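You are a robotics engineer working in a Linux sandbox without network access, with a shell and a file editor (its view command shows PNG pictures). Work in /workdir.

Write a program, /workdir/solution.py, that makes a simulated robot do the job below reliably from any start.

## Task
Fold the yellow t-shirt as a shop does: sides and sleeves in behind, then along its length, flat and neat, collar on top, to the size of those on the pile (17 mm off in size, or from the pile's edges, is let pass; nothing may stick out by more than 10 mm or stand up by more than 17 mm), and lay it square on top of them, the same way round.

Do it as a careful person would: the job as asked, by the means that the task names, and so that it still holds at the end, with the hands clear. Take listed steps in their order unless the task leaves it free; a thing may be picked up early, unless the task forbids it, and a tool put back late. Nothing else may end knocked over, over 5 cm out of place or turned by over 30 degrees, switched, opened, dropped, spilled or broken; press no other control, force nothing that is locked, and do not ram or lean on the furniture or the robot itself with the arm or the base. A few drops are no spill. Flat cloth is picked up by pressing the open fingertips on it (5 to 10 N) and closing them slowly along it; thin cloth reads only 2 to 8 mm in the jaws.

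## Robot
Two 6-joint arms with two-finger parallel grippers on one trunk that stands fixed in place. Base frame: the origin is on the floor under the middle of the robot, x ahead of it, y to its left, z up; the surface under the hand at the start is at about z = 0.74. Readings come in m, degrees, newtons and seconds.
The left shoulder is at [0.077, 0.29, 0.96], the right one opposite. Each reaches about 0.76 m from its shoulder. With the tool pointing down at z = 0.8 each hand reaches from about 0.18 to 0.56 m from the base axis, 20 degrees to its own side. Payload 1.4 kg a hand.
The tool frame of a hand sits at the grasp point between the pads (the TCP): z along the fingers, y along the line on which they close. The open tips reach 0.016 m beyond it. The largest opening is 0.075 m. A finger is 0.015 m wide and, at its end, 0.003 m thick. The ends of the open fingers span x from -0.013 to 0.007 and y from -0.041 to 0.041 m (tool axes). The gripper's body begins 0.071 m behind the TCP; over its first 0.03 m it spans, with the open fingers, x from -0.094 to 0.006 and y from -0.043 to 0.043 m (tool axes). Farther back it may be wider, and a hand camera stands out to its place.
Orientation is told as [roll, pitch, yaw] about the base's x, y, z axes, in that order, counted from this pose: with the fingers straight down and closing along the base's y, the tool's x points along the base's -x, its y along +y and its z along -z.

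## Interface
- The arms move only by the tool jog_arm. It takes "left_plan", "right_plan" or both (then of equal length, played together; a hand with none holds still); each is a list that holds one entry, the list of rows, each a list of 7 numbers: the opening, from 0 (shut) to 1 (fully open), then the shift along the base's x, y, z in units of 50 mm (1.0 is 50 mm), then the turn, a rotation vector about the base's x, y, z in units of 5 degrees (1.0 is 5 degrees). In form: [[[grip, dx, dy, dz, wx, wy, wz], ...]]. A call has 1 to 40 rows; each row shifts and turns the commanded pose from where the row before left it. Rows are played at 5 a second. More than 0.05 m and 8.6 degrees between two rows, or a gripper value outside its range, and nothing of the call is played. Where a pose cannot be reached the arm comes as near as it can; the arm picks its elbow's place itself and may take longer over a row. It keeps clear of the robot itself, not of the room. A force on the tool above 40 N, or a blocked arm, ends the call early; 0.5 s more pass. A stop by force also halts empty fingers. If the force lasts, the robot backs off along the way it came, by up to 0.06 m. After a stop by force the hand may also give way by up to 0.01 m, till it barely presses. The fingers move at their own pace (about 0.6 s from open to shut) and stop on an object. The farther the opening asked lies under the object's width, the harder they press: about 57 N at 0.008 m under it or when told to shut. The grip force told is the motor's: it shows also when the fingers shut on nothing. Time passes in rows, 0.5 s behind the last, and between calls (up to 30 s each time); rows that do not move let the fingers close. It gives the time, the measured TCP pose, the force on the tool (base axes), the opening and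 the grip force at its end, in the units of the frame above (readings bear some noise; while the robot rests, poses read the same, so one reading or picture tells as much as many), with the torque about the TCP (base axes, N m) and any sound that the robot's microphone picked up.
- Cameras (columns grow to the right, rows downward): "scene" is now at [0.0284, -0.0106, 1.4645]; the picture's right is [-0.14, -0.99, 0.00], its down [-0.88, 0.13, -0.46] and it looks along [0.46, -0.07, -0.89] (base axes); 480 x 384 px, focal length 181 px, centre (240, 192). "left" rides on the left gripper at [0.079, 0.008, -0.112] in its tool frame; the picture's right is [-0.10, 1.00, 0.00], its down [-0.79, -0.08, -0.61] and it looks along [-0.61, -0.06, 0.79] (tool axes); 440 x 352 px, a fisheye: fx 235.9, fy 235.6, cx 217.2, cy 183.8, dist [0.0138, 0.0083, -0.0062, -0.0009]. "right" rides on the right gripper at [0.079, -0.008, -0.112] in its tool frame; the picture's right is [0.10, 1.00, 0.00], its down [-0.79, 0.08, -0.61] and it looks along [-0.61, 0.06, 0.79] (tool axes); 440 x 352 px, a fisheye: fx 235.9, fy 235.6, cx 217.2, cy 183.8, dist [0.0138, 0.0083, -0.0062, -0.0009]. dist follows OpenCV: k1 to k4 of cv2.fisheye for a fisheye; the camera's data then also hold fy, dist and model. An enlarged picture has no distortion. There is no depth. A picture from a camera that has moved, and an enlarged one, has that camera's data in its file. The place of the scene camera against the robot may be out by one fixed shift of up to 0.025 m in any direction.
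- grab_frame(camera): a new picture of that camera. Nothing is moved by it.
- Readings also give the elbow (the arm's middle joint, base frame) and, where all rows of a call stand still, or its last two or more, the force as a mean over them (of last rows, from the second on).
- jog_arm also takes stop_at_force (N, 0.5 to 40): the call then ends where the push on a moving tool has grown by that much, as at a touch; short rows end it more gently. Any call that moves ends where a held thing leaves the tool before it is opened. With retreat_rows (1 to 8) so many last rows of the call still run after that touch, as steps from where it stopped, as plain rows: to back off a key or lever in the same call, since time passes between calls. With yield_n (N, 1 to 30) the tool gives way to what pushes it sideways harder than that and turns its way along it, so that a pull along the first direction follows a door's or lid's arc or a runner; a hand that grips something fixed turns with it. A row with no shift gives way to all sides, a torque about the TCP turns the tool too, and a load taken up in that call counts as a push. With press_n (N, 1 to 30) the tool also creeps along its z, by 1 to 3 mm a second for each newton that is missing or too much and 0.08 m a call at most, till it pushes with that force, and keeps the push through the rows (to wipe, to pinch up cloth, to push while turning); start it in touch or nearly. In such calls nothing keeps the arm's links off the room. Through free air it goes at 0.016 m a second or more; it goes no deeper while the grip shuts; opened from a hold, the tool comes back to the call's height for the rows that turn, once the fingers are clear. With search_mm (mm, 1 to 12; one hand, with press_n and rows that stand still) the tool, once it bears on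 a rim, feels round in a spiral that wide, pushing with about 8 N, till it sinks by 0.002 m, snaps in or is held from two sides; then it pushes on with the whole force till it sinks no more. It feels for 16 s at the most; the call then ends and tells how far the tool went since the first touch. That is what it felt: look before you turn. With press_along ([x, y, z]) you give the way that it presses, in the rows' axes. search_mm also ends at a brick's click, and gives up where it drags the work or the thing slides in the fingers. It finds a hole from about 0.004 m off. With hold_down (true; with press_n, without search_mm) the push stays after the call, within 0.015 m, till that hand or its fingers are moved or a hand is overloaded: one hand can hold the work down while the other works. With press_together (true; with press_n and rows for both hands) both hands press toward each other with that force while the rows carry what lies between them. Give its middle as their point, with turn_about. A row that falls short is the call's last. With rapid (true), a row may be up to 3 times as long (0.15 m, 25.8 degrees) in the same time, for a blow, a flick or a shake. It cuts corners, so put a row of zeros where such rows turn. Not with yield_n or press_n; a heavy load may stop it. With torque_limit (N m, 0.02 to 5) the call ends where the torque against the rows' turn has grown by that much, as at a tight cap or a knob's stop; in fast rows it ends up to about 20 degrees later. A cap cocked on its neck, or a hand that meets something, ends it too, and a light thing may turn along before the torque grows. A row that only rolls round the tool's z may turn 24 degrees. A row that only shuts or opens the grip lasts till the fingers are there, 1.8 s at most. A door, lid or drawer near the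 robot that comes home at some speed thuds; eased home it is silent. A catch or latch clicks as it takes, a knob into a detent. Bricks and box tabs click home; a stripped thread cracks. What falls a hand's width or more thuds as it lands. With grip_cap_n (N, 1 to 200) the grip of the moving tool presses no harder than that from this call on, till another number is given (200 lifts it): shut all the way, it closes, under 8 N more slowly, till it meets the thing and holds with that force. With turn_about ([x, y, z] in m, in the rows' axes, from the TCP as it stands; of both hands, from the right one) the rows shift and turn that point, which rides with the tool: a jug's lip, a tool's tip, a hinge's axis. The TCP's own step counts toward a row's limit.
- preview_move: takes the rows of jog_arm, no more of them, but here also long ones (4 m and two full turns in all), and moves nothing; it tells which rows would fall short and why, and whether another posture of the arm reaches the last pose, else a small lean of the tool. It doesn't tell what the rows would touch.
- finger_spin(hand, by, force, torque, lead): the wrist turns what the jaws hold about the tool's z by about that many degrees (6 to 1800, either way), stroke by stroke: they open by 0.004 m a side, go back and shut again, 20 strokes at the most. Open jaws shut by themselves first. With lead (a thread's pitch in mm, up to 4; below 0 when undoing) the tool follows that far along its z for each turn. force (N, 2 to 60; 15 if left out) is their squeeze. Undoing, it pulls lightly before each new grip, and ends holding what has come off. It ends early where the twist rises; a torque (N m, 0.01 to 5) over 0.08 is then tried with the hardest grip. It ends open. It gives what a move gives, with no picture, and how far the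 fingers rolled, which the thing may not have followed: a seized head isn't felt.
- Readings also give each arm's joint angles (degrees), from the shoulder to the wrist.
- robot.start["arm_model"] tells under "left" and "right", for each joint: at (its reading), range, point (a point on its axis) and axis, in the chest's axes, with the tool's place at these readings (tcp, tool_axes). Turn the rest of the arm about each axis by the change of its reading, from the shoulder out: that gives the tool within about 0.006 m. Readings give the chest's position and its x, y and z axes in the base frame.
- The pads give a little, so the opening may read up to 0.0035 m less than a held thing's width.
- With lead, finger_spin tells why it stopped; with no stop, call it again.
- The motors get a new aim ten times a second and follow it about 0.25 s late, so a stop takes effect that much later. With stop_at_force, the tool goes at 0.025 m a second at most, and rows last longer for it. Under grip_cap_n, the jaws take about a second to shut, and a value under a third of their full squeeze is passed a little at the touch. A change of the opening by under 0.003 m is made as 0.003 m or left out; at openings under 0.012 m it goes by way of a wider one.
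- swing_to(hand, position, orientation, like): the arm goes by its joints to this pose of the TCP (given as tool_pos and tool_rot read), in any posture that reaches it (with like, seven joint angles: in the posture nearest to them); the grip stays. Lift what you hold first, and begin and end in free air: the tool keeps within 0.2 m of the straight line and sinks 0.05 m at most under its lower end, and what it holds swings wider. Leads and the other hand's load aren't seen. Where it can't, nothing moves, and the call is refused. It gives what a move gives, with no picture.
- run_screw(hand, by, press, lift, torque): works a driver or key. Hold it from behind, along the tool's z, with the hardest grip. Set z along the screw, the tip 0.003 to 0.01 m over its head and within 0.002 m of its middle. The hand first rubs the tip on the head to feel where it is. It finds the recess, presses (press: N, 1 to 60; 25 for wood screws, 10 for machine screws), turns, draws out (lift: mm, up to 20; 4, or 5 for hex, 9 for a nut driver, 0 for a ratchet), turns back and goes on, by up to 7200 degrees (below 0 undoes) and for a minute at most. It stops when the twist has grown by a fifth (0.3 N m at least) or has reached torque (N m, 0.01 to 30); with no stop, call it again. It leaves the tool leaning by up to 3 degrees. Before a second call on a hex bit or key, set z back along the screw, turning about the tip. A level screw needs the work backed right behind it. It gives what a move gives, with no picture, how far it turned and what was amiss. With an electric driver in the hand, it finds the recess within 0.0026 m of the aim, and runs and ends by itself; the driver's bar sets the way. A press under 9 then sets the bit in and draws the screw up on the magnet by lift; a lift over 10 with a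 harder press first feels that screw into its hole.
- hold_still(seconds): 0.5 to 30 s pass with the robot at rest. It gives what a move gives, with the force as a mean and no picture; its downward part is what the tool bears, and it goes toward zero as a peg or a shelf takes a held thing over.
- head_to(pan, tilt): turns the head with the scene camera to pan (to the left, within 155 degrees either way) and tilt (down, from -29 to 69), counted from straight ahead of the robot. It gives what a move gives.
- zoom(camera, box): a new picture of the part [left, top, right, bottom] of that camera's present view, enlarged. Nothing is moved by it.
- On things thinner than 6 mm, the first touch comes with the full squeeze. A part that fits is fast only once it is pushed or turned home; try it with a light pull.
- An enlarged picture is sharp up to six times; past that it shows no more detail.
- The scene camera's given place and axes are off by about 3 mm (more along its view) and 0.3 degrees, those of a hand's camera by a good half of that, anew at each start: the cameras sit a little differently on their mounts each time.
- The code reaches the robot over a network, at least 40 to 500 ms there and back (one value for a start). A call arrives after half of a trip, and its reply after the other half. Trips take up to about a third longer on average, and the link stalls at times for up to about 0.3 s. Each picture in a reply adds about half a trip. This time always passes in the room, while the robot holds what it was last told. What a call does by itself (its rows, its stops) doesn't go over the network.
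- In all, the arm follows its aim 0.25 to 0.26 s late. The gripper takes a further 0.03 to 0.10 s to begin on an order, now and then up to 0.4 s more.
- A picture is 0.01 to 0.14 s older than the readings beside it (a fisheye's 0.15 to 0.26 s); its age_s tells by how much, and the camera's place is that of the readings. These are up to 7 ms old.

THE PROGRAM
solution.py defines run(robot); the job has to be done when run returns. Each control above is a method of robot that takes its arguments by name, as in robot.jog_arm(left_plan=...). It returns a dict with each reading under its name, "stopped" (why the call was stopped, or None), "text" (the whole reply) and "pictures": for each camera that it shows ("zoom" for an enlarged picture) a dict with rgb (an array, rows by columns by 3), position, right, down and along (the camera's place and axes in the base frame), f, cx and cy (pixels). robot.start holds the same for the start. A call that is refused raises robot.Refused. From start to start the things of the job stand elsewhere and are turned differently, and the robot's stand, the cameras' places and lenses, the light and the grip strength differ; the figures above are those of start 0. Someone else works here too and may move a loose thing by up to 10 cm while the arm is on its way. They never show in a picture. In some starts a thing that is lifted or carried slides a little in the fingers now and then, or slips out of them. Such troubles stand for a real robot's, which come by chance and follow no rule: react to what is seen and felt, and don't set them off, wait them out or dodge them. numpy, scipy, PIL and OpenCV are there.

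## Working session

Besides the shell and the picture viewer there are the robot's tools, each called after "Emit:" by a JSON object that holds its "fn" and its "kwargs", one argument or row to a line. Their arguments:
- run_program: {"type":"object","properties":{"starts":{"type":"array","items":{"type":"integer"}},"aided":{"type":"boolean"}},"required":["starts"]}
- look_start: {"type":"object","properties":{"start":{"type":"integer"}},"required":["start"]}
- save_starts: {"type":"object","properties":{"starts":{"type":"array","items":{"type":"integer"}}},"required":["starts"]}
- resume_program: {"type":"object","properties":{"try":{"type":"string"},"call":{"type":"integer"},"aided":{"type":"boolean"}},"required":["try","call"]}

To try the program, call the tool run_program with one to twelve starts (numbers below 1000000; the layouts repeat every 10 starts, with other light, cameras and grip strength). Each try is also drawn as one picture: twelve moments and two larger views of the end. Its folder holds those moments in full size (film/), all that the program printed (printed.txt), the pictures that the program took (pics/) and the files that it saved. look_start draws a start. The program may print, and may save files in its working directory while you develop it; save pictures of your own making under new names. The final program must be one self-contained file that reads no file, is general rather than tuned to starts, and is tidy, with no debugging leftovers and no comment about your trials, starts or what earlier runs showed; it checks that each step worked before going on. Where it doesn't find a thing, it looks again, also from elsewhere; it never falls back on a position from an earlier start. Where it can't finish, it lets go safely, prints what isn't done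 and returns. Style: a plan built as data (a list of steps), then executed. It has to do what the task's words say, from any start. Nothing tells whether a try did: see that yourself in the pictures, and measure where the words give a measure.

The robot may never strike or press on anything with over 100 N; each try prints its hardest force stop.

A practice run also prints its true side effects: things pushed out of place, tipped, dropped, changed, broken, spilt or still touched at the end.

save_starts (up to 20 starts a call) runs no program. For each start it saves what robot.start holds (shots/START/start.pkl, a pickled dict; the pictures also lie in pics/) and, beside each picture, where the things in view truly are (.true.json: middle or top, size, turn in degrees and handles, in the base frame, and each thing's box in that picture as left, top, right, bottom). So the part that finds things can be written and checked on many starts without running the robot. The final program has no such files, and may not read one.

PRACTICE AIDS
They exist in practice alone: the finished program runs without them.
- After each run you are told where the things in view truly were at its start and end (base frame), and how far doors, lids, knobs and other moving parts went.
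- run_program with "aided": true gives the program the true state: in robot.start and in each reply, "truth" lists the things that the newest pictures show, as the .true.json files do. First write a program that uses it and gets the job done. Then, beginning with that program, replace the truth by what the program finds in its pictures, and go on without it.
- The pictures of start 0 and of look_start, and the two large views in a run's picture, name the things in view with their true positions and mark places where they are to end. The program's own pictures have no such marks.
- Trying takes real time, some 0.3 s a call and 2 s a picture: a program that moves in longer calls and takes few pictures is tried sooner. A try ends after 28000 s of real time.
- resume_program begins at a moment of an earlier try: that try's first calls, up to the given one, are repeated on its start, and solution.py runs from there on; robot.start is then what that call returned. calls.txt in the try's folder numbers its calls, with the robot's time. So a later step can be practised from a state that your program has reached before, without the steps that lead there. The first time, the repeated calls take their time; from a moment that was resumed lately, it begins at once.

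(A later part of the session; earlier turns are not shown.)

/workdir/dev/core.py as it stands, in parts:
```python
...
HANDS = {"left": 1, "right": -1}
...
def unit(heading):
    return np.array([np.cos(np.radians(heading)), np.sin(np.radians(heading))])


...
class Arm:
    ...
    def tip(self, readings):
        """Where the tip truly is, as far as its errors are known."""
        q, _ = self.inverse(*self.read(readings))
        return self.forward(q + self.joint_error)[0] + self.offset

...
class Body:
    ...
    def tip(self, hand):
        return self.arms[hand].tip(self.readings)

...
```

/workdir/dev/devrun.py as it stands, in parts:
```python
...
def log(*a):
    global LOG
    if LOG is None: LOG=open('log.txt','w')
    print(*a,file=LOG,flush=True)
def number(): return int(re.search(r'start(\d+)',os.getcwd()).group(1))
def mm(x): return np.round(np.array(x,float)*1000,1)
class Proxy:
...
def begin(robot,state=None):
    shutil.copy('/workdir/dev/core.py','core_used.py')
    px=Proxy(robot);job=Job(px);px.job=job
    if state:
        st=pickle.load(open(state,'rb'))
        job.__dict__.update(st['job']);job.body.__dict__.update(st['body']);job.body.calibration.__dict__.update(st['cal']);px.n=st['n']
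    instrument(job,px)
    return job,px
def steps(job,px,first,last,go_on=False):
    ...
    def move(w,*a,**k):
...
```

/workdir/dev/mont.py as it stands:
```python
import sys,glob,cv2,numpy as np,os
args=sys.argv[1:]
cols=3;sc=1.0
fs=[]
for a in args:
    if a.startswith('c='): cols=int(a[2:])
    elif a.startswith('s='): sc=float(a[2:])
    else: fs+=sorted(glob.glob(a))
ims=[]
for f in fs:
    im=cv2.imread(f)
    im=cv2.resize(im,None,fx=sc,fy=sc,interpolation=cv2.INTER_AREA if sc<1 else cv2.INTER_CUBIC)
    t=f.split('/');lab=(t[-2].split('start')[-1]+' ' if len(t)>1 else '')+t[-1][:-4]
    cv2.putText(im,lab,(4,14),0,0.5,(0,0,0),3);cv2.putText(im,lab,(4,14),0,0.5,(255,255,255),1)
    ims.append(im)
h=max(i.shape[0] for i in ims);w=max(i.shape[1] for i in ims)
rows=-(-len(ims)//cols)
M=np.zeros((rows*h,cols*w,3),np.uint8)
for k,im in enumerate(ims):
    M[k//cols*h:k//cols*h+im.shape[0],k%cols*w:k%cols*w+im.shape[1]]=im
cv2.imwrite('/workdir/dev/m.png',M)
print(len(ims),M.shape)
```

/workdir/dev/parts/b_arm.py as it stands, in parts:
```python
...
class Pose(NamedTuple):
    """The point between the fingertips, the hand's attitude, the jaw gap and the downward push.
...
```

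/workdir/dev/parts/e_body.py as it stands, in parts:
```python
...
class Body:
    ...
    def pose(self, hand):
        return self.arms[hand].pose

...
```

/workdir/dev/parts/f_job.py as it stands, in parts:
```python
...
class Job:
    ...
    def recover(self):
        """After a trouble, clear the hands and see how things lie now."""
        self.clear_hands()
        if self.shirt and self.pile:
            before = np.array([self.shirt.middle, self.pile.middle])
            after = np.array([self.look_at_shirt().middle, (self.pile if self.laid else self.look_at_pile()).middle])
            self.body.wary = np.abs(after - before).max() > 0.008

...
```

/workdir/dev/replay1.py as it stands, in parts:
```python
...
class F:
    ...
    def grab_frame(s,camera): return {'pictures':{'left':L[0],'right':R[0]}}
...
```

```bash
cd /workdir && python dev/mont.py c=4 s=0.9 'runs/035_start106[0345]/s11z*.png'; grep -h "TRUTH 1[12]" runs/035*/log.txt | cut -c1-270
```

```text
8 (634, 1584, 3)
TRUTH 11 hemspread=38 neck-hem lateral=12 along=2 sides=[197. 168. 187. 192.] top=0.828 green=[384. -65.] h=10 blue=[20, 10] yellow=[-5, -2] box=[[-98, 82], [-99, -86], [87, -98], [99, 94]] hem=[[96, 24], [97, -14]] neck=[99, -7] top=0.828
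TRUTH 12 hemspread=39 neck-hem lateral=12 along=2 sides=[199. 169. 188. 193.] top=0.828 green=[ 480. -418.] h=18 blue=[19, 6] yellow=[-5, -3] box=[[-101, 82], [-100, -86], [88, -98], [98, 94]] hem=[[95, 25], [98, -14]] neck=[99, -7] top=0.828
TRUTH 11 hemspread=23 neck-hem lateral=11 along=1 sides=[201. 163. 187. 188.] top=0.823 green=[400. -68.] h=11 blue=[14, 9] yellow=[-13, 1] box=[[-113, 82], [-105, -80], [81, -97], [87, 91]] hem=[[79, 13], [90, -6]] neck=[92, -6] top=0.823
TRUTH 12 hemspread=22 neck-hem lateral=11 along=2 sides=[162. 187. 189. 201.] top=0.823 green=[ 451. -353.] h=-11 blue=[11, 0] yellow=[-14, 2] box=[[-106, -81], [81, -97], [86, 91], [-115, 82]] hem=[[79, 13], [90, -6]] neck=[92, -5] top=0.823
TRUTH 11 hemspread=38 neck-hem lateral=11 along=7 sides=[198. 166. 198. 184.] top=0.821 green=[402. -64.] h=12 blue=[13, 9] yellow=[-9, -1] box=[[-106, 83], [-109, -83], [89, -91], [91, 93]] hem=[[88, 25], [93, -13]] neck=[99, -4] top=0.821
TRUTH 12 hemspread=38 neck-hem lateral=11 along=6 sides=[165. 198. 183. 197.] top=0.821 green=[ 469. -391.] h=-6 blue=[10, -2] yellow=[-9, -1] box=[[-108, -84], [90, -89], [90, 94], [-107, 81]] hem=[[88, 26], [94, -11]] neck=[99, -3] top=0.821
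TRUTH 11 hemspread=34 neck-hem lateral=16 along=16 sides=[191. 174. 191. 193.] top=0.826 green=[395. -62.] h=13 blue=[13, 10] yellow=[-13, 1] box=[[-114, 83], [-107, -91], [84, -94], [76, 98]] hem=[[75, 28], [81, -5]] neck=[96, -2] top=0.826
TRUTH 12 hemspread=34 neck-hem lateral=16 along=16 sides=[190. 174. 191. 193.] top=0.826 green=[ 442. -378.] h=1 blue=[10, 4] yellow=[-12, 0] box=[[-114, 82], [-107, -92], [84, -94], [76, 99]] hem=[[75, 28], [82, -5]] neck=[97, -2] top=0.826
TRUTH 11 hemspread=40 neck-hem lateral=-1 along=4 sides=[186. 168. 204. 194.] top=0.82 green=[373. -61.] h=13 blue=[16, 9] yellow=[-5, -2] box=[[-100, 86], [-107, -82], [97, -97], [86, 96]] hem=[[97, 12], [97, -28]] neck=[101, -7] top=0.82
TRUTH 12 hemspread=40 neck-hem lateral=-2 along=4 sides=[185. 168. 205. 195.] top=0.82 green=[ 510. -368.] h=3 blue=[13, 3] yellow=[-5, -2] box=[[-102, 84], [-108, -83], [97, -97], [83, 98]] hem=[[97, 13], [97, -27]] neck=[101, -5] top=0.82
TRUTH 11 hemspread=36 neck-hem lateral=-4 along=16 sides=[198. 171. 200. 187.] top=0.824 green=[381. -62.] h=11 blue=[16, 7] yellow=[-5, 0] box=[[-107, 81], [-100, -90], [100, -90], [91, 97]] hem=[[89, 22], [82, -13]] neck=[102, 6] top=0.824
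TRUTH 12 hemspread=37 neck-hem lateral=-3 along=16 sides=[172. 199. 186. 199.] top=0.824 green=[ 483. -428.] h=-18 blue=[10, 3] yellow=[-5, -1] box=[[-98, -92], [100, -88], [90, 98], [-108, 80]] hem=[[89, 24], [82, -12]] neck=[102, 6] top=0.824
TRUTH 11 hemspread=36 neck-hem lateral=9 along=21 sides=[205. 157. 193. 187.] top=0.823 green=[384. -68.] h=9 blue=[17, 10] yellow=[-9, -4] box=[[-112, 62], [-103, -95], [90, -99], [92, 88]] hem=[[78, 30], [78, -5]] neck=[99, 4] top=0.823
TRUTH 12 hemspread=36 neck-hem lateral=9 along=21 sides=[205. 159. 191. 186.] top=0.823 green=[ 422. -425.] h=-2 blue=[14, 2] yellow=[-9, -4] box=[[-112, 61], [-101, -98], [90, -98], [91, 88]] hem=[[77, 32], [78, -4]] neck=[99, 5] top=0.823
TRUTH 11 hemspread=36 neck-hem lateral=4 along=-7 sides=[211. 184. 208. 173.] top=0.822 green=[394. -62.] h=8 blue=[14, 8] yellow=[-9, 1] box=[[-102, 93], [-107, -91], [102, -89], [109, 84]] hem=[[102, 16], [93, -19]] neck=[90, -4] top=0.822
TRUTH 12 hemspread=37 neck-hem lateral=4 along=-7 sides=[210. 184. 208. 172.] top=0.822 green=[ 520. -448.] h=27 blue=[9, 1] yellow=[-8, 1] box=[[-102, 92], [-106, -92], [102, -88], [108, 84]] hem=[[102, 17], [93, -19]] neck=[90, -3] top=0.822
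TRUTH 11 hemspread=34 neck-hem lateral=22 along=-2 sides=[205. 164. 188. 198.] top=0.826 green=[399. -66.] h=11 blue=[12, 10] yellow=[-16, 2] box=[[-118, 80], [-109, -84], [79, -98], [86, 100]] hem=[[84, 32], [90, -1]] neck=[89, -7] top=0.826
TRUTH 12 hemspread=34 neck-hem lateral=22 along=-2 sides=[163. 190. 199. 204.] top=0.826 green=[ 460. -353.] h=-9 blue=[10, -1] yellow=[-17, 2] box=[[-110, -82], [78, -99], [86, 100], [-117, 81]] hem=[[83, 30], [91, -3]] neck=[89, -8] top=0.826
TRUTH 11 hemspread=37 neck-hem lateral=3 along=12 sides=[187. 173. 201. 191.] top=0.824 green=[375. -62.] h=11 blue=[13, 9] yellow=[-8, -3] box=[[-105, 87], [-106, -86], [94, -92], [81, 99]] hem=[[88, 16], [89, -21]] neck=[100, -5] top=0.824
TRUTH 12 hemspread=36 neck-hem lateral=3 along=12 sides=[187. 174. 200. 191.] top=0.824 green=[ 518. -370.] h=4 blue=[12, 4] yellow=[-7, -3] box=[[-105, 88], [-107, -87], [93, -93], [82, 98]] hem=[[88, 14], [88, -22]] neck=[100, -7] top=0.824
```

View /workdir/dev/m.png

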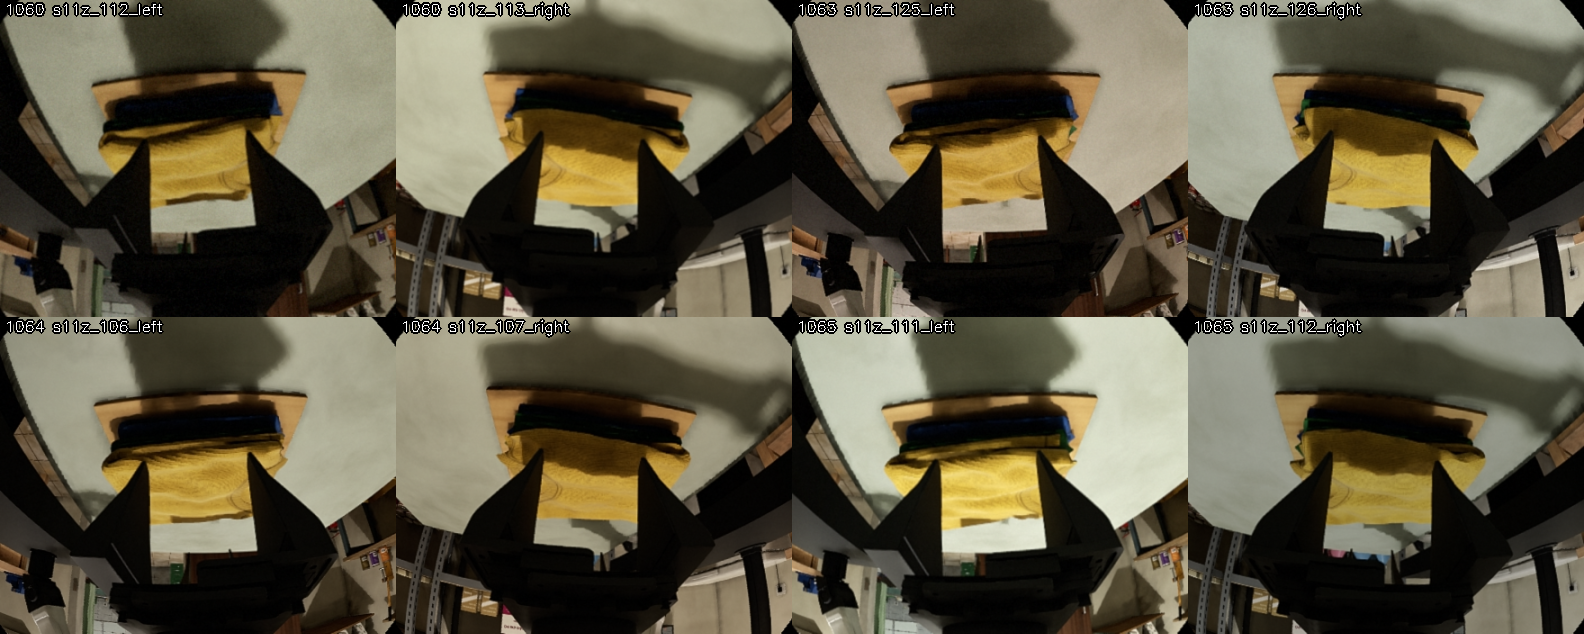

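```bash
cd /workdir
cat > solution.py <<'EOF'
import sys; sys.path.insert(0,'/workdir/dev')
from devrun import *
def run(robot):
    job,px=begin(robot);n=number()
    if not steps(job,px,0,1): return
    if n>=1090:
        b=job.body;old=b.rows
        b.rows=lambda w:{'right':[[0,.9,0,0,0,0,0]]*16}
        try: b.move({'right':[]})
        except Trouble as e: log('provoked',e)
        b.rows=old
        if n==1091: b.astray=False
        job.recover()
        for h in HANDS: log('after',h,mm(b.tip(h)-b.pose(h)[:3]),b.readings[h+'_tool_rot'])
    if not steps(job,px,1,12,go_on=True): return
    px.tag='s11s';p=job.pile
    for d in(-.04,0,.04):
        job.body.move({'right':[Pose(*p.middle-.03*unit(p.axis+90)+d*unit(p.axis),.9,p.axis+90,-10,gap=.075)]*4})
        px.grab_frame(camera='right')
    steps(job,px,12,13,go_on=True)
EOF
```

```text
(no output)
```

Emit:
{"fn": "run_program", "kwargs": {
  "starts": [1080,1081,1082,1083,1084,1085,1086,1087,1088,1089,1090,1091],
  "aided": true
}}

```text
start 1080: the program ran to its end; ended at 276 s after 120 calls; force stops 0; side effects: none; picture: runs/036_start1080/film.png
truly, at the start (base frame, m): yellow t-shirt middle [0.549, -0.022, 0.742], its own corners (two of the hem, then the upper outer ends) [[0.32, -0.191, 0.742], [0.316, 0.142, 0.742], [0.661, 0.232, 0.743], [0.667, -0.273, 0.743]], the middle of its top edge [0.752, -0.019, 0.742], 100% lying open; folded green t-shirt middle [0.484, -0.418, 0.78], turned -74.0 degrees; folded blue t-shirt middle [0.493, -0.406, 0.759], turned -76.0 degrees; linen board middle [0.487, -0.412, 0.744], turned -75.0 degrees
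truly, at the end (base frame, m): yellow t-shirt middle [0.475, -0.418, 0.804], its own corners (two of the hem, then the upper outer ends) [[0.576, -0.378, 0.801], [0.586, -0.407, 0.801], [0.469, -0.467, 0.799], [0.492, -0.373, 0.799]], the middle of its top edge [0.574, -0.389, 0.802], 26% lying open; folded green t-shirt middle [0.492, -0.411, 0.78], turned -73.0 degrees; folded blue t-shirt middle [0.501, -0.4, 0.759], turned -75.0 degrees; linen board middle [0.496, -0.405, 0.744], turned -74.0 degrees

start 1081: the program ran to its end; ended at 273 s after 145 calls; force stops 0; side effects: none; picture: runs/036_start1081/film.png
truly, at the start (base frame, m): yellow t-shirt middle [0.525, 0.045, 0.742], its own corners (two of the hem, then the upper outer ends) [[0.255, -0.048, 0.742], [0.351, 0.271, 0.742], [0.707, 0.254, 0.743], [0.563, -0.229, 0.743]], the middle of its top edge [0.719, -0.013, 0.742], 100% lying open; folded green t-shirt middle [0.436, -0.369, 0.78], turned -77.0 degrees; folded blue t-shirt middle [0.446, -0.356, 0.759], turned -79.0 degrees; linen board middle [0.44, -0.363, 0.744], turned -78.0 degrees
truly, at the end (base frame, m): yellow t-shirt middle [0.426, -0.372, 0.803], its own corners (two of the hem, then the upper outer ends) [[0.541, -0.309, 0.801], [0.535, -0.345, 0.801], [0.434, -0.417, 0.801], [0.389, -0.328, 0.799]], the middle of its top edge [0.515, -0.346, 0.799], 29% lying open; folded green t-shirt middle [0.448, -0.369, 0.78], turned -76.0 degrees; folded blue t-shirt middle [0.458, -0.356, 0.759], turned -78.0 degrees; linen board middle [0.452, -0.363, 0.744], turned -77.0 degrees
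While trying to make room for the pile: the left hand does not find the shirt where it was seen.

start 1082: the program ran to its end; ended at 271 s after 142 calls; force stops 0; side effects: none; picture: runs/036_start1082/film.png
truly, at the start (base frame, m): yellow t-shirt middle [0.525, 0.061, 0.742], its own corners (two of the hem, then the upper outer ends) [[0.25, -0.014, 0.742], [0.366, 0.298, 0.742], [0.721, 0.257, 0.743], [0.544, -0.216, 0.743]], the middle of its top edge [0.715, -0.01, 0.742], 100% lying open; folded green t-shirt middle [0.503, -0.437, 0.78], turned -70.0 degrees; folded blue t-shirt middle [0.511, -0.427, 0.759], turned -73.0 degrees; linen board middle [0.506, -0.431, 0.744], turned -71.0 degrees
truly, at the end (base frame, m): yellow t-shirt middle [0.498, -0.436, 0.803], its own corners (two of the hem, then the upper outer ends) [[0.587, -0.369, 0.801], [0.595, -0.409, 0.8], [0.526, -0.498, 0.807], [0.485, -0.384, 0.803]], the middle of its top edge [0.596, -0.4, 0.802], 28% lying open; folded green t-shirt middle [0.511, -0.432, 0.78], turned -70.0 degrees; folded blue t-shirt middle [0.522, -0.422, 0.759], turned -73.0 degrees; linen board middle [0.517, -0.425, 0.744], turned -72.0 degrees
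While trying to turn the collar towards the robot: the left hand does not find the shirt where it was seen.

start 1083: the program ran to its end; ended at 218 s after 118 calls; force stops 0; side effects: none; picture: runs/036_start1083/film.png
truly, at the start (base frame, m): yellow t-shirt middle [0.497, 0.123, 0.742], its own corners (two of the hem, then the upper outer ends) [[0.274, -0.055, 0.742], [0.257, 0.278, 0.742], [0.599, 0.381, 0.743], [0.625, -0.123, 0.743]], the middle of its top edge [0.7, 0.134, 0.742], 100% lying open; folded green t-shirt middle [0.45, -0.359, 0.78], turned -103.0 degrees; folded blue t-shirt middle [0.46, -0.36, 0.759], turned -105.0 degrees; linen board middle [0.456, -0.356, 0.744], turned -104.0 degrees
truly, at the end (base frame, m): yellow t-shirt middle [0.442, -0.349, 0.803], its own corners (two of the hem, then the upper outer ends) [[0.553, -0.345, 0.801], [0.545, -0.388, 0.803], [0.429, -0.384, 0.8], [0.444, -0.3, 0.8]], the middle of its top edge [0.542, -0.367, 0.8], 27% lying open; folded green t-shirt middle [0.448, -0.35, 0.78], turned -100.0 degrees; folded blue t-shirt middle [0.463, -0.353, 0.759], turned -102.0 degrees; linen board middle [0.46, -0.346, 0.744], turned -101.0 degrees

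start 1084: the program ran to its end; ended at 270 s after 128 calls; force stops 0; side effects: none; picture: runs/036_start1084/film.png
truly, at the start (base frame, m): yellow t-shirt middle [0.497, 0.01, 0.742], its own corners (two of the hem, then the upper outer ends) [[0.29, -0.186, 0.742], [0.245, 0.144, 0.742], [0.577, 0.275, 0.743], [0.645, -0.225, 0.743]], the middle of its top edge [0.698, 0.037, 0.742], 100% lying open; folded green t-shirt middle [0.469, -0.4, 0.78], turned -98.0 degrees; folded blue t-shirt middle [0.479, -0.404, 0.759], turned -100.0 degrees; linen board middle [0.475, -0.396, 0.744], turned -99.0 degrees
truly, at the end (base frame, m): yellow t-shirt middle [0.455, -0.391, 0.803], its own corners (two of the hem, then the upper outer ends) [[0.563, -0.387, 0.8], [0.56, -0.428, 0.801], [0.433, -0.443, 0.799], [0.43, -0.311, 0.798]], the middle of its top edge [0.56, -0.402, 0.8], 27% lying open; folded green t-shirt middle [0.475, -0.394, 0.78], turned -97.0 degrees; folded blue t-shirt middle [0.486, -0.398, 0.759], turned -100.0 degrees; linen board middle [0.481, -0.39, 0.744], turned -98.0 degrees
While trying to turn the collar towards the robot: the left hand does not find the shirt where it was seen.

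start 1085: the program ran to its end; ended at 308 s after 127 calls; force stops 0; side effects: none; picture: runs/036_start1085/film.png
truly, at the start (base frame, m): yellow t-shirt middle [0.465, 0.05, 0.742], its own corners (two of the hem, then the upper outer ends) [[0.186, -0.008, 0.742], [0.32, 0.296, 0.742], [0.671, 0.235, 0.743], [0.468, -0.227, 0.743]], the middle of its top edge [0.65, -0.031, 0.742], 100% lying open; folded green t-shirt middle [0.433, -0.383, 0.78], turned -89.0 degrees; folded blue t-shirt middle [0.443, -0.379, 0.759], turned -91.0 degrees; linen board middle [0.438, -0.378, 0.744], turned -90.0 degrees
truly, at the end (base frame, m): yellow t-shirt middle [0.426, -0.37, 0.804], its own corners (two of the hem, then the upper outer ends) [[0.533, -0.348, 0.806], [0.534, -0.377, 0.802], [0.417, -0.426, 0.8], [0.424, -0.323, 0.8]], the middle of its top edge [0.527, -0.37, 0.803], 27% lying open; folded green t-shirt middle [0.436, -0.371, 0.78], turned -89.0 degrees; folded blue t-shirt middle [0.446, -0.367, 0.759], turned -92.0 degrees; linen board middle [0.441, -0.366, 0.744], turned -90.0 degrees

start 1086: the program ran to its end; ended at 330 s after 156 calls; force stops 0; side effects: shirt board was pushed out of place; picture: runs/036_start1086/film.png
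truly, at the start (base frame, m): yellow t-shirt middle [0.473, 0.041, 0.742], its own corners (two of the hem, then the upper outer ends) [[0.267, -0.157, 0.742], [0.22, 0.173, 0.742], [0.551, 0.307, 0.743], [0.622, -0.193, 0.743]], the middle of its top edge [0.674, 0.069, 0.742], 100% lying open; folded green t-shirt middle [0.513, -0.392, 0.78], turned -93.0 degrees; folded blue t-shirt middle [0.523, -0.392, 0.759], turned -96.0 degrees; linen board middle [0.518, -0.388, 0.744], turned -94.0 degrees
truly, at the end (base frame, m): yellow t-shirt middle [0.439, -0.217, 0.804], its own corners (two of the hem, then the upper outer ends) [[0.509, -0.125, 0.802], [0.53, -0.158, 0.801], [0.482, -0.262, 0.8], [0.415, -0.171, 0.799]], the middle of its top edge [0.513, -0.152, 0.8], 28% lying open; folded green t-shirt middle [0.45, -0.204, 0.78], turned -46.0 degrees; folded blue t-shirt middle [0.453, -0.198, 0.759], turned -49.0 degrees
FAULT 12 the pile does not stand where it should

start 1087: the program ran to its end; ended at 351 s after 174 calls; force stops 1, the hardest at 40 N; side effects: shirt board was pushed out of place; picture: runs/036_start1087/film.png
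truly, at the start (base frame, m): yellow t-shirt middle [0.481, 0.055, 0.742], its own corners (two of the hem, then the upper outer ends) [[0.239, -0.095, 0.742], [0.262, 0.237, 0.742], [0.613, 0.298, 0.743], [0.578, -0.205, 0.743]], the middle of its top edge [0.683, 0.04, 0.742], 100% lying open; folded green t-shirt middle [0.473, -0.44, 0.78], turned -120.0 degrees; folded blue t-shirt middle [0.482, -0.436, 0.759], turned -122.0 degrees; linen board middle [0.48, -0.438, 0.744], turned -121.0 degrees
truly, at the end (base frame, m): yellow t-shirt middle [0.492, -0.362, 0.804], its own corners (two of the hem, then the upper outer ends) [[0.61, -0.377, 0.801], [0.593, -0.409, 0.801], [0.456, -0.409, 0.802], [0.474, -0.314, 0.805]], the middle of its top edge [0.585, -0.392, 0.8], 28% lying open; folded green t-shirt middle [0.506, -0.368, 0.78], turned -111.0 degrees; folded blue t-shirt middle [0.521, -0.367, 0.759], turned -114.0 degrees; linen board middle [0.519, -0.368, 0.744], turned -113.0 degrees
While trying to push the pile back into its place: a move ended early (stopped in row 16 (right hand): the force on the tool passed its limit at 40 N (the readings are from after the stop); the commanded pose is now the measured one).
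FAULT 12 the pile does not stand where it should

start 1088: the program ran to its end; ended at 268 s after 136 calls; force stops 0; side effects: none; picture: runs/036_start1088/film.png
truly, at the start (base frame, m): yellow t-shirt middle [0.513, 0.041, 0.742], its own corners (two of the hem, then the upper outer ends) [[0.239, -0.039, 0.742], [0.35, 0.275, 0.742], [0.705, 0.24, 0.743], [0.537, -0.235, 0.743]], the middle of its top edge [0.704, -0.027, 0.742], 100% lying open; folded green t-shirt middle [0.412, -0.434, 0.78], turned -89.0 degrees
truly, at the end (base frame, m): yellow t-shirt middle [0.407, -0.418, 0.803], its own corners (two of the hem, then the upper outer ends) [[0.513, -0.404, 0.8], [0.513, -0.43, 0.8], [0.412, -0.484, 0.802], [0.391, -0.369, 0.799]], the middle of its top edge [0.508, -0.403, 0.807], 27% lying open; folded green t-shirt middle [0.426, -0.424, 0.78], turned -91.0 degrees; folded blue t-shirt middle [0.436, -0.422, 0.759], turned -94.0 degrees; linen board middle [0.431, -0.42, 0.744], turned -92.0 degrees

start 1089: the program ran to its end; ended at 276 s after 127 calls; force stops 0; side effects: none; picture: runs/036_start1089/film.png
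truly, at the start (base frame, m): yellow t-shirt middle [0.549, 0.052, 0.742], its own corners (two of the hem, then the upper outer ends) [[0.401, -0.193, 0.742], [0.27, 0.113, 0.742], [0.555, 0.329, 0.743], [0.753, -0.135, 0.743]], the middle of its top edge [0.735, 0.131, 0.742], 100% lying open; folded green t-shirt middle [0.514, -0.449, 0.78], turned -63.0 degrees; folded blue t-shirt middle [0.52, -0.445, 0.759], turned -65.0 degrees; linen board middle [0.516, -0.442, 0.744], turned -64.0 degrees
truly, at the end (base frame, m): yellow t-shirt middle [0.511, -0.451, 0.804], its own corners (two of the hem, then the upper outer ends) [[0.591, -0.384, 0.801], [0.614, -0.418, 0.803], [0.525, -0.507, 0.799], [0.482, -0.418, 0.799]], the middle of its top edge [0.604, -0.409, 0.805], 27% lying open; folded green t-shirt middle [0.511, -0.451, 0.78], turned -63.0 degrees; folded blue t-shirt middle [0.523, -0.444, 0.759], turned -66.0 degrees; linen board middle [0.519, -0.441, 0.744], turned -64.0 degrees

start 1090: the program ran to its end; ended at 246 s after 128 calls; force stops 0; side effects: none; picture: runs/036_start1090/film.png
truly, at the start (base frame, m): yellow t-shirt middle [0.549, -0.022, 0.742], its own corners (two of the hem, then the upper outer ends) [[0.32, -0.191, 0.742], [0.316, 0.142, 0.742], [0.661, 0.232, 0.743], [0.667, -0.273, 0.743]], the middle of its top edge [0.752, -0.019, 0.742], 100% lying open; folded green t-shirt middle [0.484, -0.418, 0.78], turned -74.0 degrees; folded blue t-shirt middle [0.493, -0.406, 0.759], turned -76.0 degrees; linen board middle [0.487, -0.412, 0.744], turned -75.0 degrees
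truly, at the end (base frame, m): yellow t-shirt middle [0.472, -0.418, 0.803], its own corners (two of the hem, then the upper outer ends) [[0.57, -0.356, 0.801], [0.582, -0.398, 0.802], [0.472, -0.44, 0.803], [0.47, -0.388, 0.803]], the middle of its top edge [0.566, -0.394, 0.8], 28% lying open; folded green t-shirt middle [0.486, -0.414, 0.78], turned -73.0 degrees; folded blue t-shirt middle [0.497, -0.402, 0.759], turned -75.0 degrees; linen board middle [0.491, -0.407, 0.744], turned -74.0 degrees

start 1091: the program ran to its end; ended at 292 s after 162 calls; force stops 0; side effects: none; picture: runs/036_start1091/film.png
truly, at the start (base frame, m): yellow t-shirt middle [0.525, 0.045, 0.742], its own corners (two of the hem, then the upper outer ends) [[0.255, -0.048, 0.742], [0.351, 0.271, 0.742], [0.707, 0.254, 0.743], [0.563, -0.229, 0.743]], the middle of its top edge [0.719, -0.013, 0.742], 100% lying open; folded green t-shirt middle [0.436, -0.369, 0.78], turned -77.0 degrees; folded blue t-shirt middle [0.446, -0.356, 0.759], turned -79.0 degrees; linen board middle [0.44, -0.363, 0.744], turned -78.0 degrees
truly, at the end (base frame, m): yellow t-shirt middle [0.437, -0.369, 0.803], its own corners (two of the hem, then the upper outer ends) [[0.542, -0.324, 0.805], [0.553, -0.357, 0.802], [0.443, -0.407, 0.805], [0.392, -0.301, 0.8]], the middle of its top edge [0.532, -0.348, 0.804], 28% lying open; folded green t-shirt middle [0.45, -0.369, 0.78], turned -77.0 degrees; folded blue t-shirt middle [0.46, -0.357, 0.759], turned -79.0 degrees; linen board middle [0.454, -0.363, 0.744], turned -78.0 degrees
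While trying to turn the shirt across the table: a move ended early (out of reach).
```

```bash
cd /workdir; for n in 1086 1087; do echo == $n; sed -n '/## 12/,$p' runs/036_start$n/log.txt | cut -c1-190; done; grep -h "after\|provoked" runs/036_start109*/log.txt; grep -h "TRUTH 12" runs/036*/log.txt | cut -c1-270
```

```text
== 1086
## 12 push the pile back into its place
  108 pile m=[385.5 -65.9] h=9.2 ax=10.8 left=[44.2 84.3] right=[ 98.1 113.4] end=[222.9 233.8] W=186 L=224 res=2.7 out=14.2 in=-15.1 top 0.825
  109 hover      t=232 w=1885 r p=[297  62 844] o=[101 -10   0] err=[-1.4 -0.3 -0.8] F=[-3.1 -5.6 -0.8] op=60.0 gf=0
  110 push_pile  t=239 w=1908 r p=[ 310 -134  844] o=[131 -10   0] err=[ 1.2 -1.8 -0.8] F=[ 0.5 -0.1 -2.8] op=60.0 gf=0
  113 pile m=[ 455.6 -206.9] h=40.3 ax=45.0 left=[19.8 81. ] right=[129.2 119.6] end=[222.7 239.8] W=190 L=221 res=4.4 out=25.0 in=-25.2 top 0.825
  115 pile m=[ 456.7 -205.6] h=41.6 ax=44.8 left=[32.9 80.8] right=[119.5 119.9] end=[223.6 236.2] W=191 L=222 res=4.3 out=22.9 in=-28.6 top 0.825
  116 hover      t=250 w=1924 r p=[ 545 -318  844] o=[-45  -1   0] err=[3.4 0.3 0.8] F=[-11.5   2.1  -1.7] op=60.5 gf=0
  117 push_pile  t=255 w=1930 r p=[ 529 -307  844] o=[-47  -7   0] err=[ 1.3 -2.2 -0.6] F=[16.3 -1.1  0.1] op=60.5 gf=0
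  120 pile m=[ 457.2 -205.6] h=41.4 ax=45.2 left=[31.4 86.7] right=[116.7 114.2] end=[223.5 236.3] W=190 L=222 res=4.0 out=15.2 in=-29.9 top 0.825
  122 pile m=[ 456.5 -205.8] h=41.5 ax=45.3 left=[28.9 81. ] right=[122.7 118.4] end=[225.5 237.1] W=190 L=221 res=4.1 out=18.0 in=-27.6 top 0.825
  123 hover      t=264 w=1942 r p=[ 545 -318  844] o=[-45  -1   0] err=[ 2.1  0.8 -1.5] F=[ 0.  -0.4  0.7] op=60.2 gf=0
  124 push_pile  t=269 w=1948 r p=[ 528 -307  844] o=[-46  -7   0] err=[ 3.1 -2.9  4.1] F=[-2.6  0.6 -2.3] op=60.2 gf=0
  127 pile m=[ 456.6 -205.8] h=40.2 ax=44.8 left=[24.7 82.8] right=[128.7 117.6] end=[220.6 237.4] W=191 L=223 res=4.4 out=24.5 in=-28.6 top 0.825
  129 pile m=[ 456.9 -206.1] h=41.4 ax=44.6 left=[33.4 79.5] right=[121.3 119.4] end=[225.5 237.2] W=190 L=221 res=4.4 out=24.3 in=-27.8 top 0.825
  130 hover      t=278 w=1962 r p=[ 545 -319  844] o=[-45  -1   0] err=[-1.6  0.2 -0.7] F=[-4.5  0.2 -0.5] op=60.2 gf=0
  131 push_pile  t=283 w=1967 r p=[ 530 -307  844] o=[-47  -7   0] err=[ 2.1 -2.2  0.8] F=[-8.2  0.9 -2.4] op=60.2 gf=0
  134 pile m=[ 458.5 -205.1] h=43.0 ax=44.7 left=[37.8 73.2] right=[115.7 125.4] end=[227.1 232.6] W=189 L=222 res=3.9 out=16.0 in=-29.4 top 0.825
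  136 pile m=[ 457.2 -205.7] h=41.8 ax=44.2 left=[40.1 79.2] right=[116.8 120.1] end=[223.4 235.7] W=190 L=222 res=4.1 out=16.1 in=-30.1 top 0.825
  137 hover      t=292 w=1980 r p=[ 545 -318  844] o=[-46  -1   0] err=[ 4.  -0.7  0.6] F=[-5.9 -0.3 -1.7] op=59.5 gf=0
  138 push_pile  t=297 w=1985 r p=[ 531 -307  844] o=[-47  -6   0] err=[ 2.3 -3.   2.1] F=[14.1 -2.3 -0.2] op=59.5 gf=0
  141 pile m=[ 457.4 -205.9] h=43.1 ax=45.2 left=[30.4 75.1] right=[113.9 126.7] end=[226.9 234.5] W=190 L=221 res=4.0 out=17.7 in=-27.3 top 0.825
  143 pile m=[ 455.7 -207.1] h=40.0 ax=45.1 left=[15.8 81.9] right=[131.1 119.4] end=[222.5 240.5] W=190 L=221 res=4.1 out=20.9 in=-26.0 top 0.825
  144 hover      t=306 w=1997 r p=[ 544 -320  844] o=[-45  -1   0] err=[ 3.6 -0.4  3.4] F=[ 6.8 -1.3  2.5] op=59.7 gf=0
  145 push_pile  t=311 w=2002 r p=[ 528 -309  844] o=[-46  -7   0] err=[ 0.2 -3.6  1.8] F=[11.3 -0.5 -0.6] op=59.7 gf=0
  148 pile m=[ 458.2 -205.2] h=43.9 ax=45.3 left=[37.2 74.2] right=[109.5 126.5] end=[227. 232.] W=190 L=222 res=4.0 out=17.0 in=-29.3 top 0.825
  150 pile m=[ 458.4 -204.7] h=43.1 ax=45.1 left=[41.3 82.5] right=[107.2 118.8] end=[224.1 231.9] W=190 L=224 res=4.1 out=14.6 in=-33.7 top 0.825
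  151 hover      t=320 w=2016 r p=[ 547 -317  844] o=[-45  -1   0] err=[3.7 0.5 3.6] F=[0.8 0.4 1.8] op=60.0 gf=0
  152 push_pile  t=325 w=2021 r p=[ 529 -305  844] o=[-47  -7   0] err=[-0.7 -2.2 -0.2] F=[-7.1  2.2 -2.7] op=60.0 gf=0
  155 pile m=[ 456.  -206.6] h=37.6 ax=44.6 left=[20.3 98.7] right=[130.1 102.9] end=[216.6 243.4] W=191 L=222 res=4.1 out=15.6 in=-29.2 top 0.825
FAULT the pile does not stand where it should
== 1087
## 12 push the pile back into its place
  122 pile m=[370.  -59.7] h=13.9 ax=13.4 left=[65.7 72.8] right=[100.6 115. ] end=[225.5 227.1] W=183 L=226 res=2.0 out=9.6 in=-16.0 top 0.831
  123 hover      t=242 w=1961 r p=[274  63 844] o=[103 -10   0] err=[0.9 3.2 0.9] F=[-1.4 -2.   1.1] op=60.0 gf=0
  124 push_pile  t=249 w=2028 r p=[281 -92 844] o=[128 -10   0] err=[ 0.5  0.1 -0.8] F=[ 0.1 -1.8 -3.3] op=60.0 gf=0
  127 pile m=[ 420.1 -162. ] h=41.5 ax=43.3 left=[70.4 80. ] right=[124.4 107.1] end=[220.7 227.2] W=189 L=228 res=2.1 out=7.2 in=-16.9 top 0.831
  129 pile m=[ 420.3 -162. ] h=40.5 ax=43.1 left=[69.4 86.7] right=[122.  101.6] end=[218.8 228.2] W=189 L=228 res=2.1 out=5.4 in=-17.9 top 0.831
  130 hover      t=260 w=2046 r p=[371 -14 844] o=[133 -10   0] err=[-1.8  0.9 -1.1] F=[ 0.7 -0.2  1.6] op=60.0 gf=0
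  131 push_pile  t=264 w=2051 r p=[ 527 -147  844] o=[100  -6   0] err=[-136.1  122.8  -93.7] F=[-0.1  0.1  1.3] op=60.0 gf=0 STOP=stopped in row 16 (right hand): the force on the tool passe
      ['stopped in row 16 (right hand): the force on the tool passed its limit at 40 N (the readings are from after the stop); the commanded pose is now the measured one']
PRINT While trying to push the pile back into its place: a move ended early (stopped in row 16 (right hand): the force on the tool passed its limit at 40 N (the readings are from after the s
  133 clear_hand t=267 w=2054 l p=[206 520 920] o=[-2 -4 -2] err=[-1.7 -0.7 -1.3] F=[-2.9 -2.9 -0.9] op=18.1 gf=0
  133 clear_hand t=267 w=2054 r p=[395 -24 752] o=[132  -7   1] err=[-0.1 -1.  -0.5] F=[-5.2 -3.7  0.4] op=60.0 gf=0
  138 shirt m=[ 421.1 -161.4] h=44.5 ax=43.1 left=[77.8 65.4] right=[113.8 122.7] end=[226.3 222.5] W=189 L=228 res=2.1 out=8.7 in=-17.2 top 0.831
  140 pile m=[ 420.6 -162.2] h=41.6 ax=43.1 left=[72.1 81.8] right=[119.9 106.3] end=[220.6 226.9] W=189 L=228 res=2.1 out=6.4 in=-17.4 top 0.831
  141 hover      t=278 w=2072 r p=[ 500 -283  844] o=[-47 -10   0] err=[-6.1 -1.  -0.9] F=[-7.3  0.6 -0.3] op=60.0 gf=0
  142 push_pile  t=283 w=2076 r p=[ 486 -274  844] o=[-49 -10   0] err=[ 0.8 -2.7 -1.6] F=[-5.1  1.  -3.1] op=60.0 gf=0
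  145 pile m=[ 420.6 -161.9] h=42.6 ax=43.2 left=[76.5 78. ] right=[116.3 109.4] end=[222.5 225.4] W=189 L=228 res=2.1 out=6.4 in=-16.8 top 0.831
  147 pile m=[ 420.5 -162.2] h=41.7 ax=43.0 left=[71.3 79.5] right=[120.3 108.9] end=[221.1 226.8] W=189 L=228 res=2.1 out=7.3 in=-17.6 top 0.831
  148 hover      t=292 w=2090 r p=[371 -14 844] o=[133 -10   0] err=[-1.1 -1.  -0.9] F=[0.8 0.8 1.3] op=60.0 gf=0
  149 push_pile  t=300 w=2139 r p=[ 527 -147  844] o=[100  -6   0] err=[1.  2.3 2.1] F=[-6.1 -2.8 -2. ] op=60.0 gf=0
  152 pile m=[ 486.1 -294.3] h=13.6 ax=16.1 left=[64.3 80.1] right=[130.7 108.4] end=[223.2 230.5] W=190 L=225 res=2.1 out=10.9 in=-16.9 top 0.831
  154 pile m=[ 486.1 -294.3] h=13.4 ax=16.1 left=[66.5 82.7] right=[129.1 105.7] end=[222.7 230.7] W=190 L=225 res=2.1 out=9.9 in=-17.4 top 0.831
  155 hover      t=308 w=2151 r p=[ 483 -443  844] o=[-74 -10   0] err=[-0.6  1.4 -0.6] F=[-10.2   4.6   0. ] op=60.0 gf=0
  156 push_pile  t=314 w=2172 r p=[ 462 -412  844] o=[-79 -10   0] err=[-1.3 -2.2 -1.7] F=[ 8.3 -4.3 -1.8] op=60.0 gf=0
  159 pile m=[ 482.6 -275.8] h=13.5 ax=15.4 left=[68.8 79.7] right=[125.4 107.4] end=[224.1 229.3] W=189 L=225 res=2.1 out=10.1 in=-16.6 top 0.831
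  161 pile m=[ 482.1 -276.1] h=12.7 ax=15.2 left=[66.4 83.1] right=[126.2 105.1] end=[223.3 231.8] W=189 L=224 res=2.1 out=10.6 in=-16.9 top 0.831
  162 hover      t=323 w=2183 r p=[ 508 -122  844] o=[105 -10   0] err=[2.1 4.3 3.7] F=[-1.5 -1.2  1.6] op=60.0 gf=0
  163 push_pile  t=331 w=2229 r p=[ 585 -342  844] o=[68  2  0] err=[2.5 2.  0.5] F=[-3.8 -0.6 -2.4] op=60.0 gf=0
  166 pile m=[ 469.8 -434.5] h=-20.5 ax=-16.3 left=[61.6 95.3] right=[121.1  92.9] end=[224.  235.6] W=187 L=222 res=2.4 out=11.1 in=-16.4 top 0.831
  168 pile m=[ 469.9 -434.6] h=-20.6 ax=-16.3 left=[59.6 95.8] right=[122.5  92.9] end=[223. 236.] W=187 L=223 res=2.4 out=11.0 in=-16.5 top 0.831
  169 hover      t=340 w=2240 r p=[ 410 -565  844] o=[-106  -10    0] err=[-0.2  1.2 -3. ] F=[-1.5  2.2  0.7] op=60.4 gf=0
  170 push_pile  t=346 w=2254 r p=[ 420 -488  844] o=[-113  -10    0] err=[ 1.3 -0.1 -2.4] F=[ 1.8 -1.  -3.6] op=60.4 gf=0
  173 pile m=[ 494.6 -367.4] h=-22.3 ax=-19.4 left=[60.7 87.9] right=[114.9  98.6] end=[225.5 233.3] W=184 L=223 res=2.2 out=12.8 in=-14.9 top 0.831
FAULT the pile does not stand where it should
provoked a move ended early (out of reach)
after left [ 1.6  1.9 -1.1] [-0.3, 0.4, -0.1]
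after right [-2.5  3.9 -4. ] [0.8, 0.4, 0.1]
provoked a move ended early (out of reach)
after left [ 2.3  3.9 -1.1] [-0.2, 0.3, -0.3]
after right [-20.3  13.4  -1.6] [3.2, 5.7, 0.6]
TRUTH 12 hemspread=31 neck-hem lateral=-6 along=-5 sides=[212. 170. 204. 164.] top=0.824 green=[ 492. -411.] h=17 blue=[12, 8] yellow=[-18, -2] box=[[-116, 80], [-111, -89], [93, -88], [96, 76]] hem=[[90, 7], [91, -24]] neck=[85, -3] top=0.824
TRUTH 12 hemspread=36 neck-hem lateral=23 along=-20 sides=[217. 182. 222. 170.] top=0.826 green=[ 448. -369.] h=14 blue=[13, 10] yellow=[-22, 2] box=[[-116, 87], [-110, -95], [110, -67], [101, 103]] hem=[[105, 36], [90, 2]] neck=[71, 6] top=0.826
TRUTH 12 hemspread=41 neck-hem lateral=12 along=3 sides=[202. 176. 185. 195.] top=0.82 green=[ 511. -432.] h=20 blue=[14, 6] yellow=[-14, 1] box=[[-112, 84], [-107, -92], [78, -95], [89, 99]] hem=[[93, 33], [87, -7]] neck=[91, 1] top=0.82
TRUTH 12 hemspread=44 neck-hem lateral=2 along=-7 sides=[165. 208. 178. 209.] top=0.822 green=[ 448. -350.] h=-10 blue=[15, 0] yellow=[-6, 0] box=[[-102, -85], [106, -87], [104, 91], [-105, 80]] hem=[[103, 23], [102, -21]] neck=[96, 0] top=0.822
TRUTH 12 hemspread=41 neck-hem lateral=-5 along=-2 sides=[160. 208. 177. 203.] top=0.827 green=[ 475. -394.] h=-7 blue=[11, -3] yellow=[-20, 1] box=[[-117, -83], [91, -91], [91, 87], [-111, 77]] hem=[[86, 18], [89, -23]] neck=[85, 2] top=0.827
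TRUTH 12 hemspread=29 neck-hem lateral=7 along=-7 sides=[209. 174. 212. 172.] top=0.824 green=[ 436. -371.] h=1 blue=[10, 4] yellow=[-10, 1] box=[[-112, 80], [-101, -93], [111, -75], [97, 96]] hem=[[97, 21], [98, -8]] neck=[91, -1] top=0.824
TRUTH 12 hemspread=26 neck-hem lateral=-14 along=-5 sides=[201. 177. 203. 174.] top=0.823 green=[ 426. -424.] h=-1 blue=[10, 2] yellow=[-19, 6] box=[[-115, 85], [-102, -92], [99, -72], [86, 102]] hem=[[87, 22], [87, -4]] neck=[82, 22] top=0.823
TRUTH 12 hemspread=41 neck-hem lateral=7 along=-3 sides=[201. 176. 206. 177.] top=0.825 green=[ 511. -451.] h=27 blue=[14, 1] yellow=[0, 0] box=[[-95, 89], [-93, -87], [113, -84], [106, 93]] hem=[[102, 23], [107, -17]] neck=[102, -5] top=0.825
TRUTH 12 hemspread=44 neck-hem lateral=14 along=-14 sides=[211. 175. 216. 175.] top=0.823 green=[ 486. -414.] h=17 blue=[14, 8] yellow=[-15, 0] box=[[-114, 82], [-111, -93], [104, -77], [96, 98]] hem=[[97, 31], [96, -13]] neck=[82, -4] top=0.823
TRUTH 12 hemspread=35 neck-hem lateral=2 along=-17 sides=[212. 173. 214. 174.] top=0.824 green=[ 450. -369.] h=13 blue=[12, 9] yellow=[-13, 3] box=[[-113, 80], [-102, -92], [111, -80], [98, 93]] hem=[[100, 23], [103, -11]] neck=[85, 2] top=0.824
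```

```bash
cd /workdir && python dev/fitview.py c=4 s=1.2 w=.3 h=.3 m=0 'runs/036*/state_11.pkl'; python dev/overlap.py 'runs/036*'; grep -h drift runs/036*/log.txt | tr '\n' ' '
```

```text
(1083, 1440, 3)
036 1080 Lbottom 212.0 neck-hem -6.2 hemcorners -11.3 -8.3 neck0 -425.6 handend -38.5 pinch -396.8 neck+2L 417.8 neck-hand 32.3
036 1081 Lbottom 197.4 neck-hem -3.8 hemcorners -9.3 9.5 neck0 -422.9 handend -32.9 pinch -395.4 neck+2L 390.9 neck-hand 29.1
036 1082 Lbottom 203.7 neck-hem -1.6 hemcorners -6.5 -7.5 neck0 -425.6 handend -35.7 pinch -394.6 neck+2L 405.8 neck-hand 34.2
036 1083 Lbottom 208.0 neck-hem -2.0 hemcorners -9.8 -6.9 neck0 -425.2 handend -31.5 pinch -397.8 neck+2L 414.1 neck-hand 29.5
036 1084 Lbottom 207.5 neck-hem -0.7 hemcorners -8.3 -5.8 neck0 -422.3 handend -32.6 pinch -396.2 neck+2L 414.4 neck-hand 32.0
036 1085 Lbottom 209.2 neck-hem -9.6 hemcorners -10.2 -5.1 neck0 -422.8 handend -39.6 pinch -395.3 neck+2L 408.8 neck-hand 30.0
036 1086 Lbottom 210.8 neck-hem -7.7 hemcorners -12.1 -6.7 neck0 -421.9 handend -40.0 pinch -392.9 neck+2L 413.9 neck-hand 32.3
036 1087 Lbottom 213.0 neck-hem -19.4 hemcorners -10.2 -8.5 neck0 -417.7 handend -46.6 pinch -389.2 neck+2L 406.6 neck-hand 27.1
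036 1088 Lbottom 205.8 neck-hem -12.7 hemcorners -9.8 -7.3 neck0 -426.7 handend -35.8 pinch -401.3 neck+2L 398.8 neck-hand 23.1
036 1089 Lbottom 205.0 neck-hem -27.0 hemcorners -8.1 -5.1 neck0 -424.1 handend -33.8 pinch -397.2 neck+2L 383.0 neck-hand 6.8
036 1090 Lbottom 204.8 neck-hem -7.1 hemcorners -8.0 -5.4 neck0 -422.4 handend -39.4 pinch -394.8 neck+2L 402.5 neck-hand 32.3
036 1091 Lbottom 206.6 neck-hem -19.1 hemcorners -7.2 1.4 neck0 -422.4 handend -33.0 pinch -396.6 neck+2L 394.0 neck-hand 13.9
[ 207.    -9.8   -9.2   -4.7 -423.3  -36.6 -395.7] [4.  7.9 1.6 4.9 2.3 4.2 2.8] 10.304763787182232 8.040378230890207
   93 drift -3.4   111 drift 6.1   116 drift -1.5    92 drift 3.6   101 drift 12.6   100 drift 0.8    93 drift -11.4   108 drift -1.9   110 drift 8.4   100 drift -6.9   102 drift -6.6   135 drift 7.2 
```

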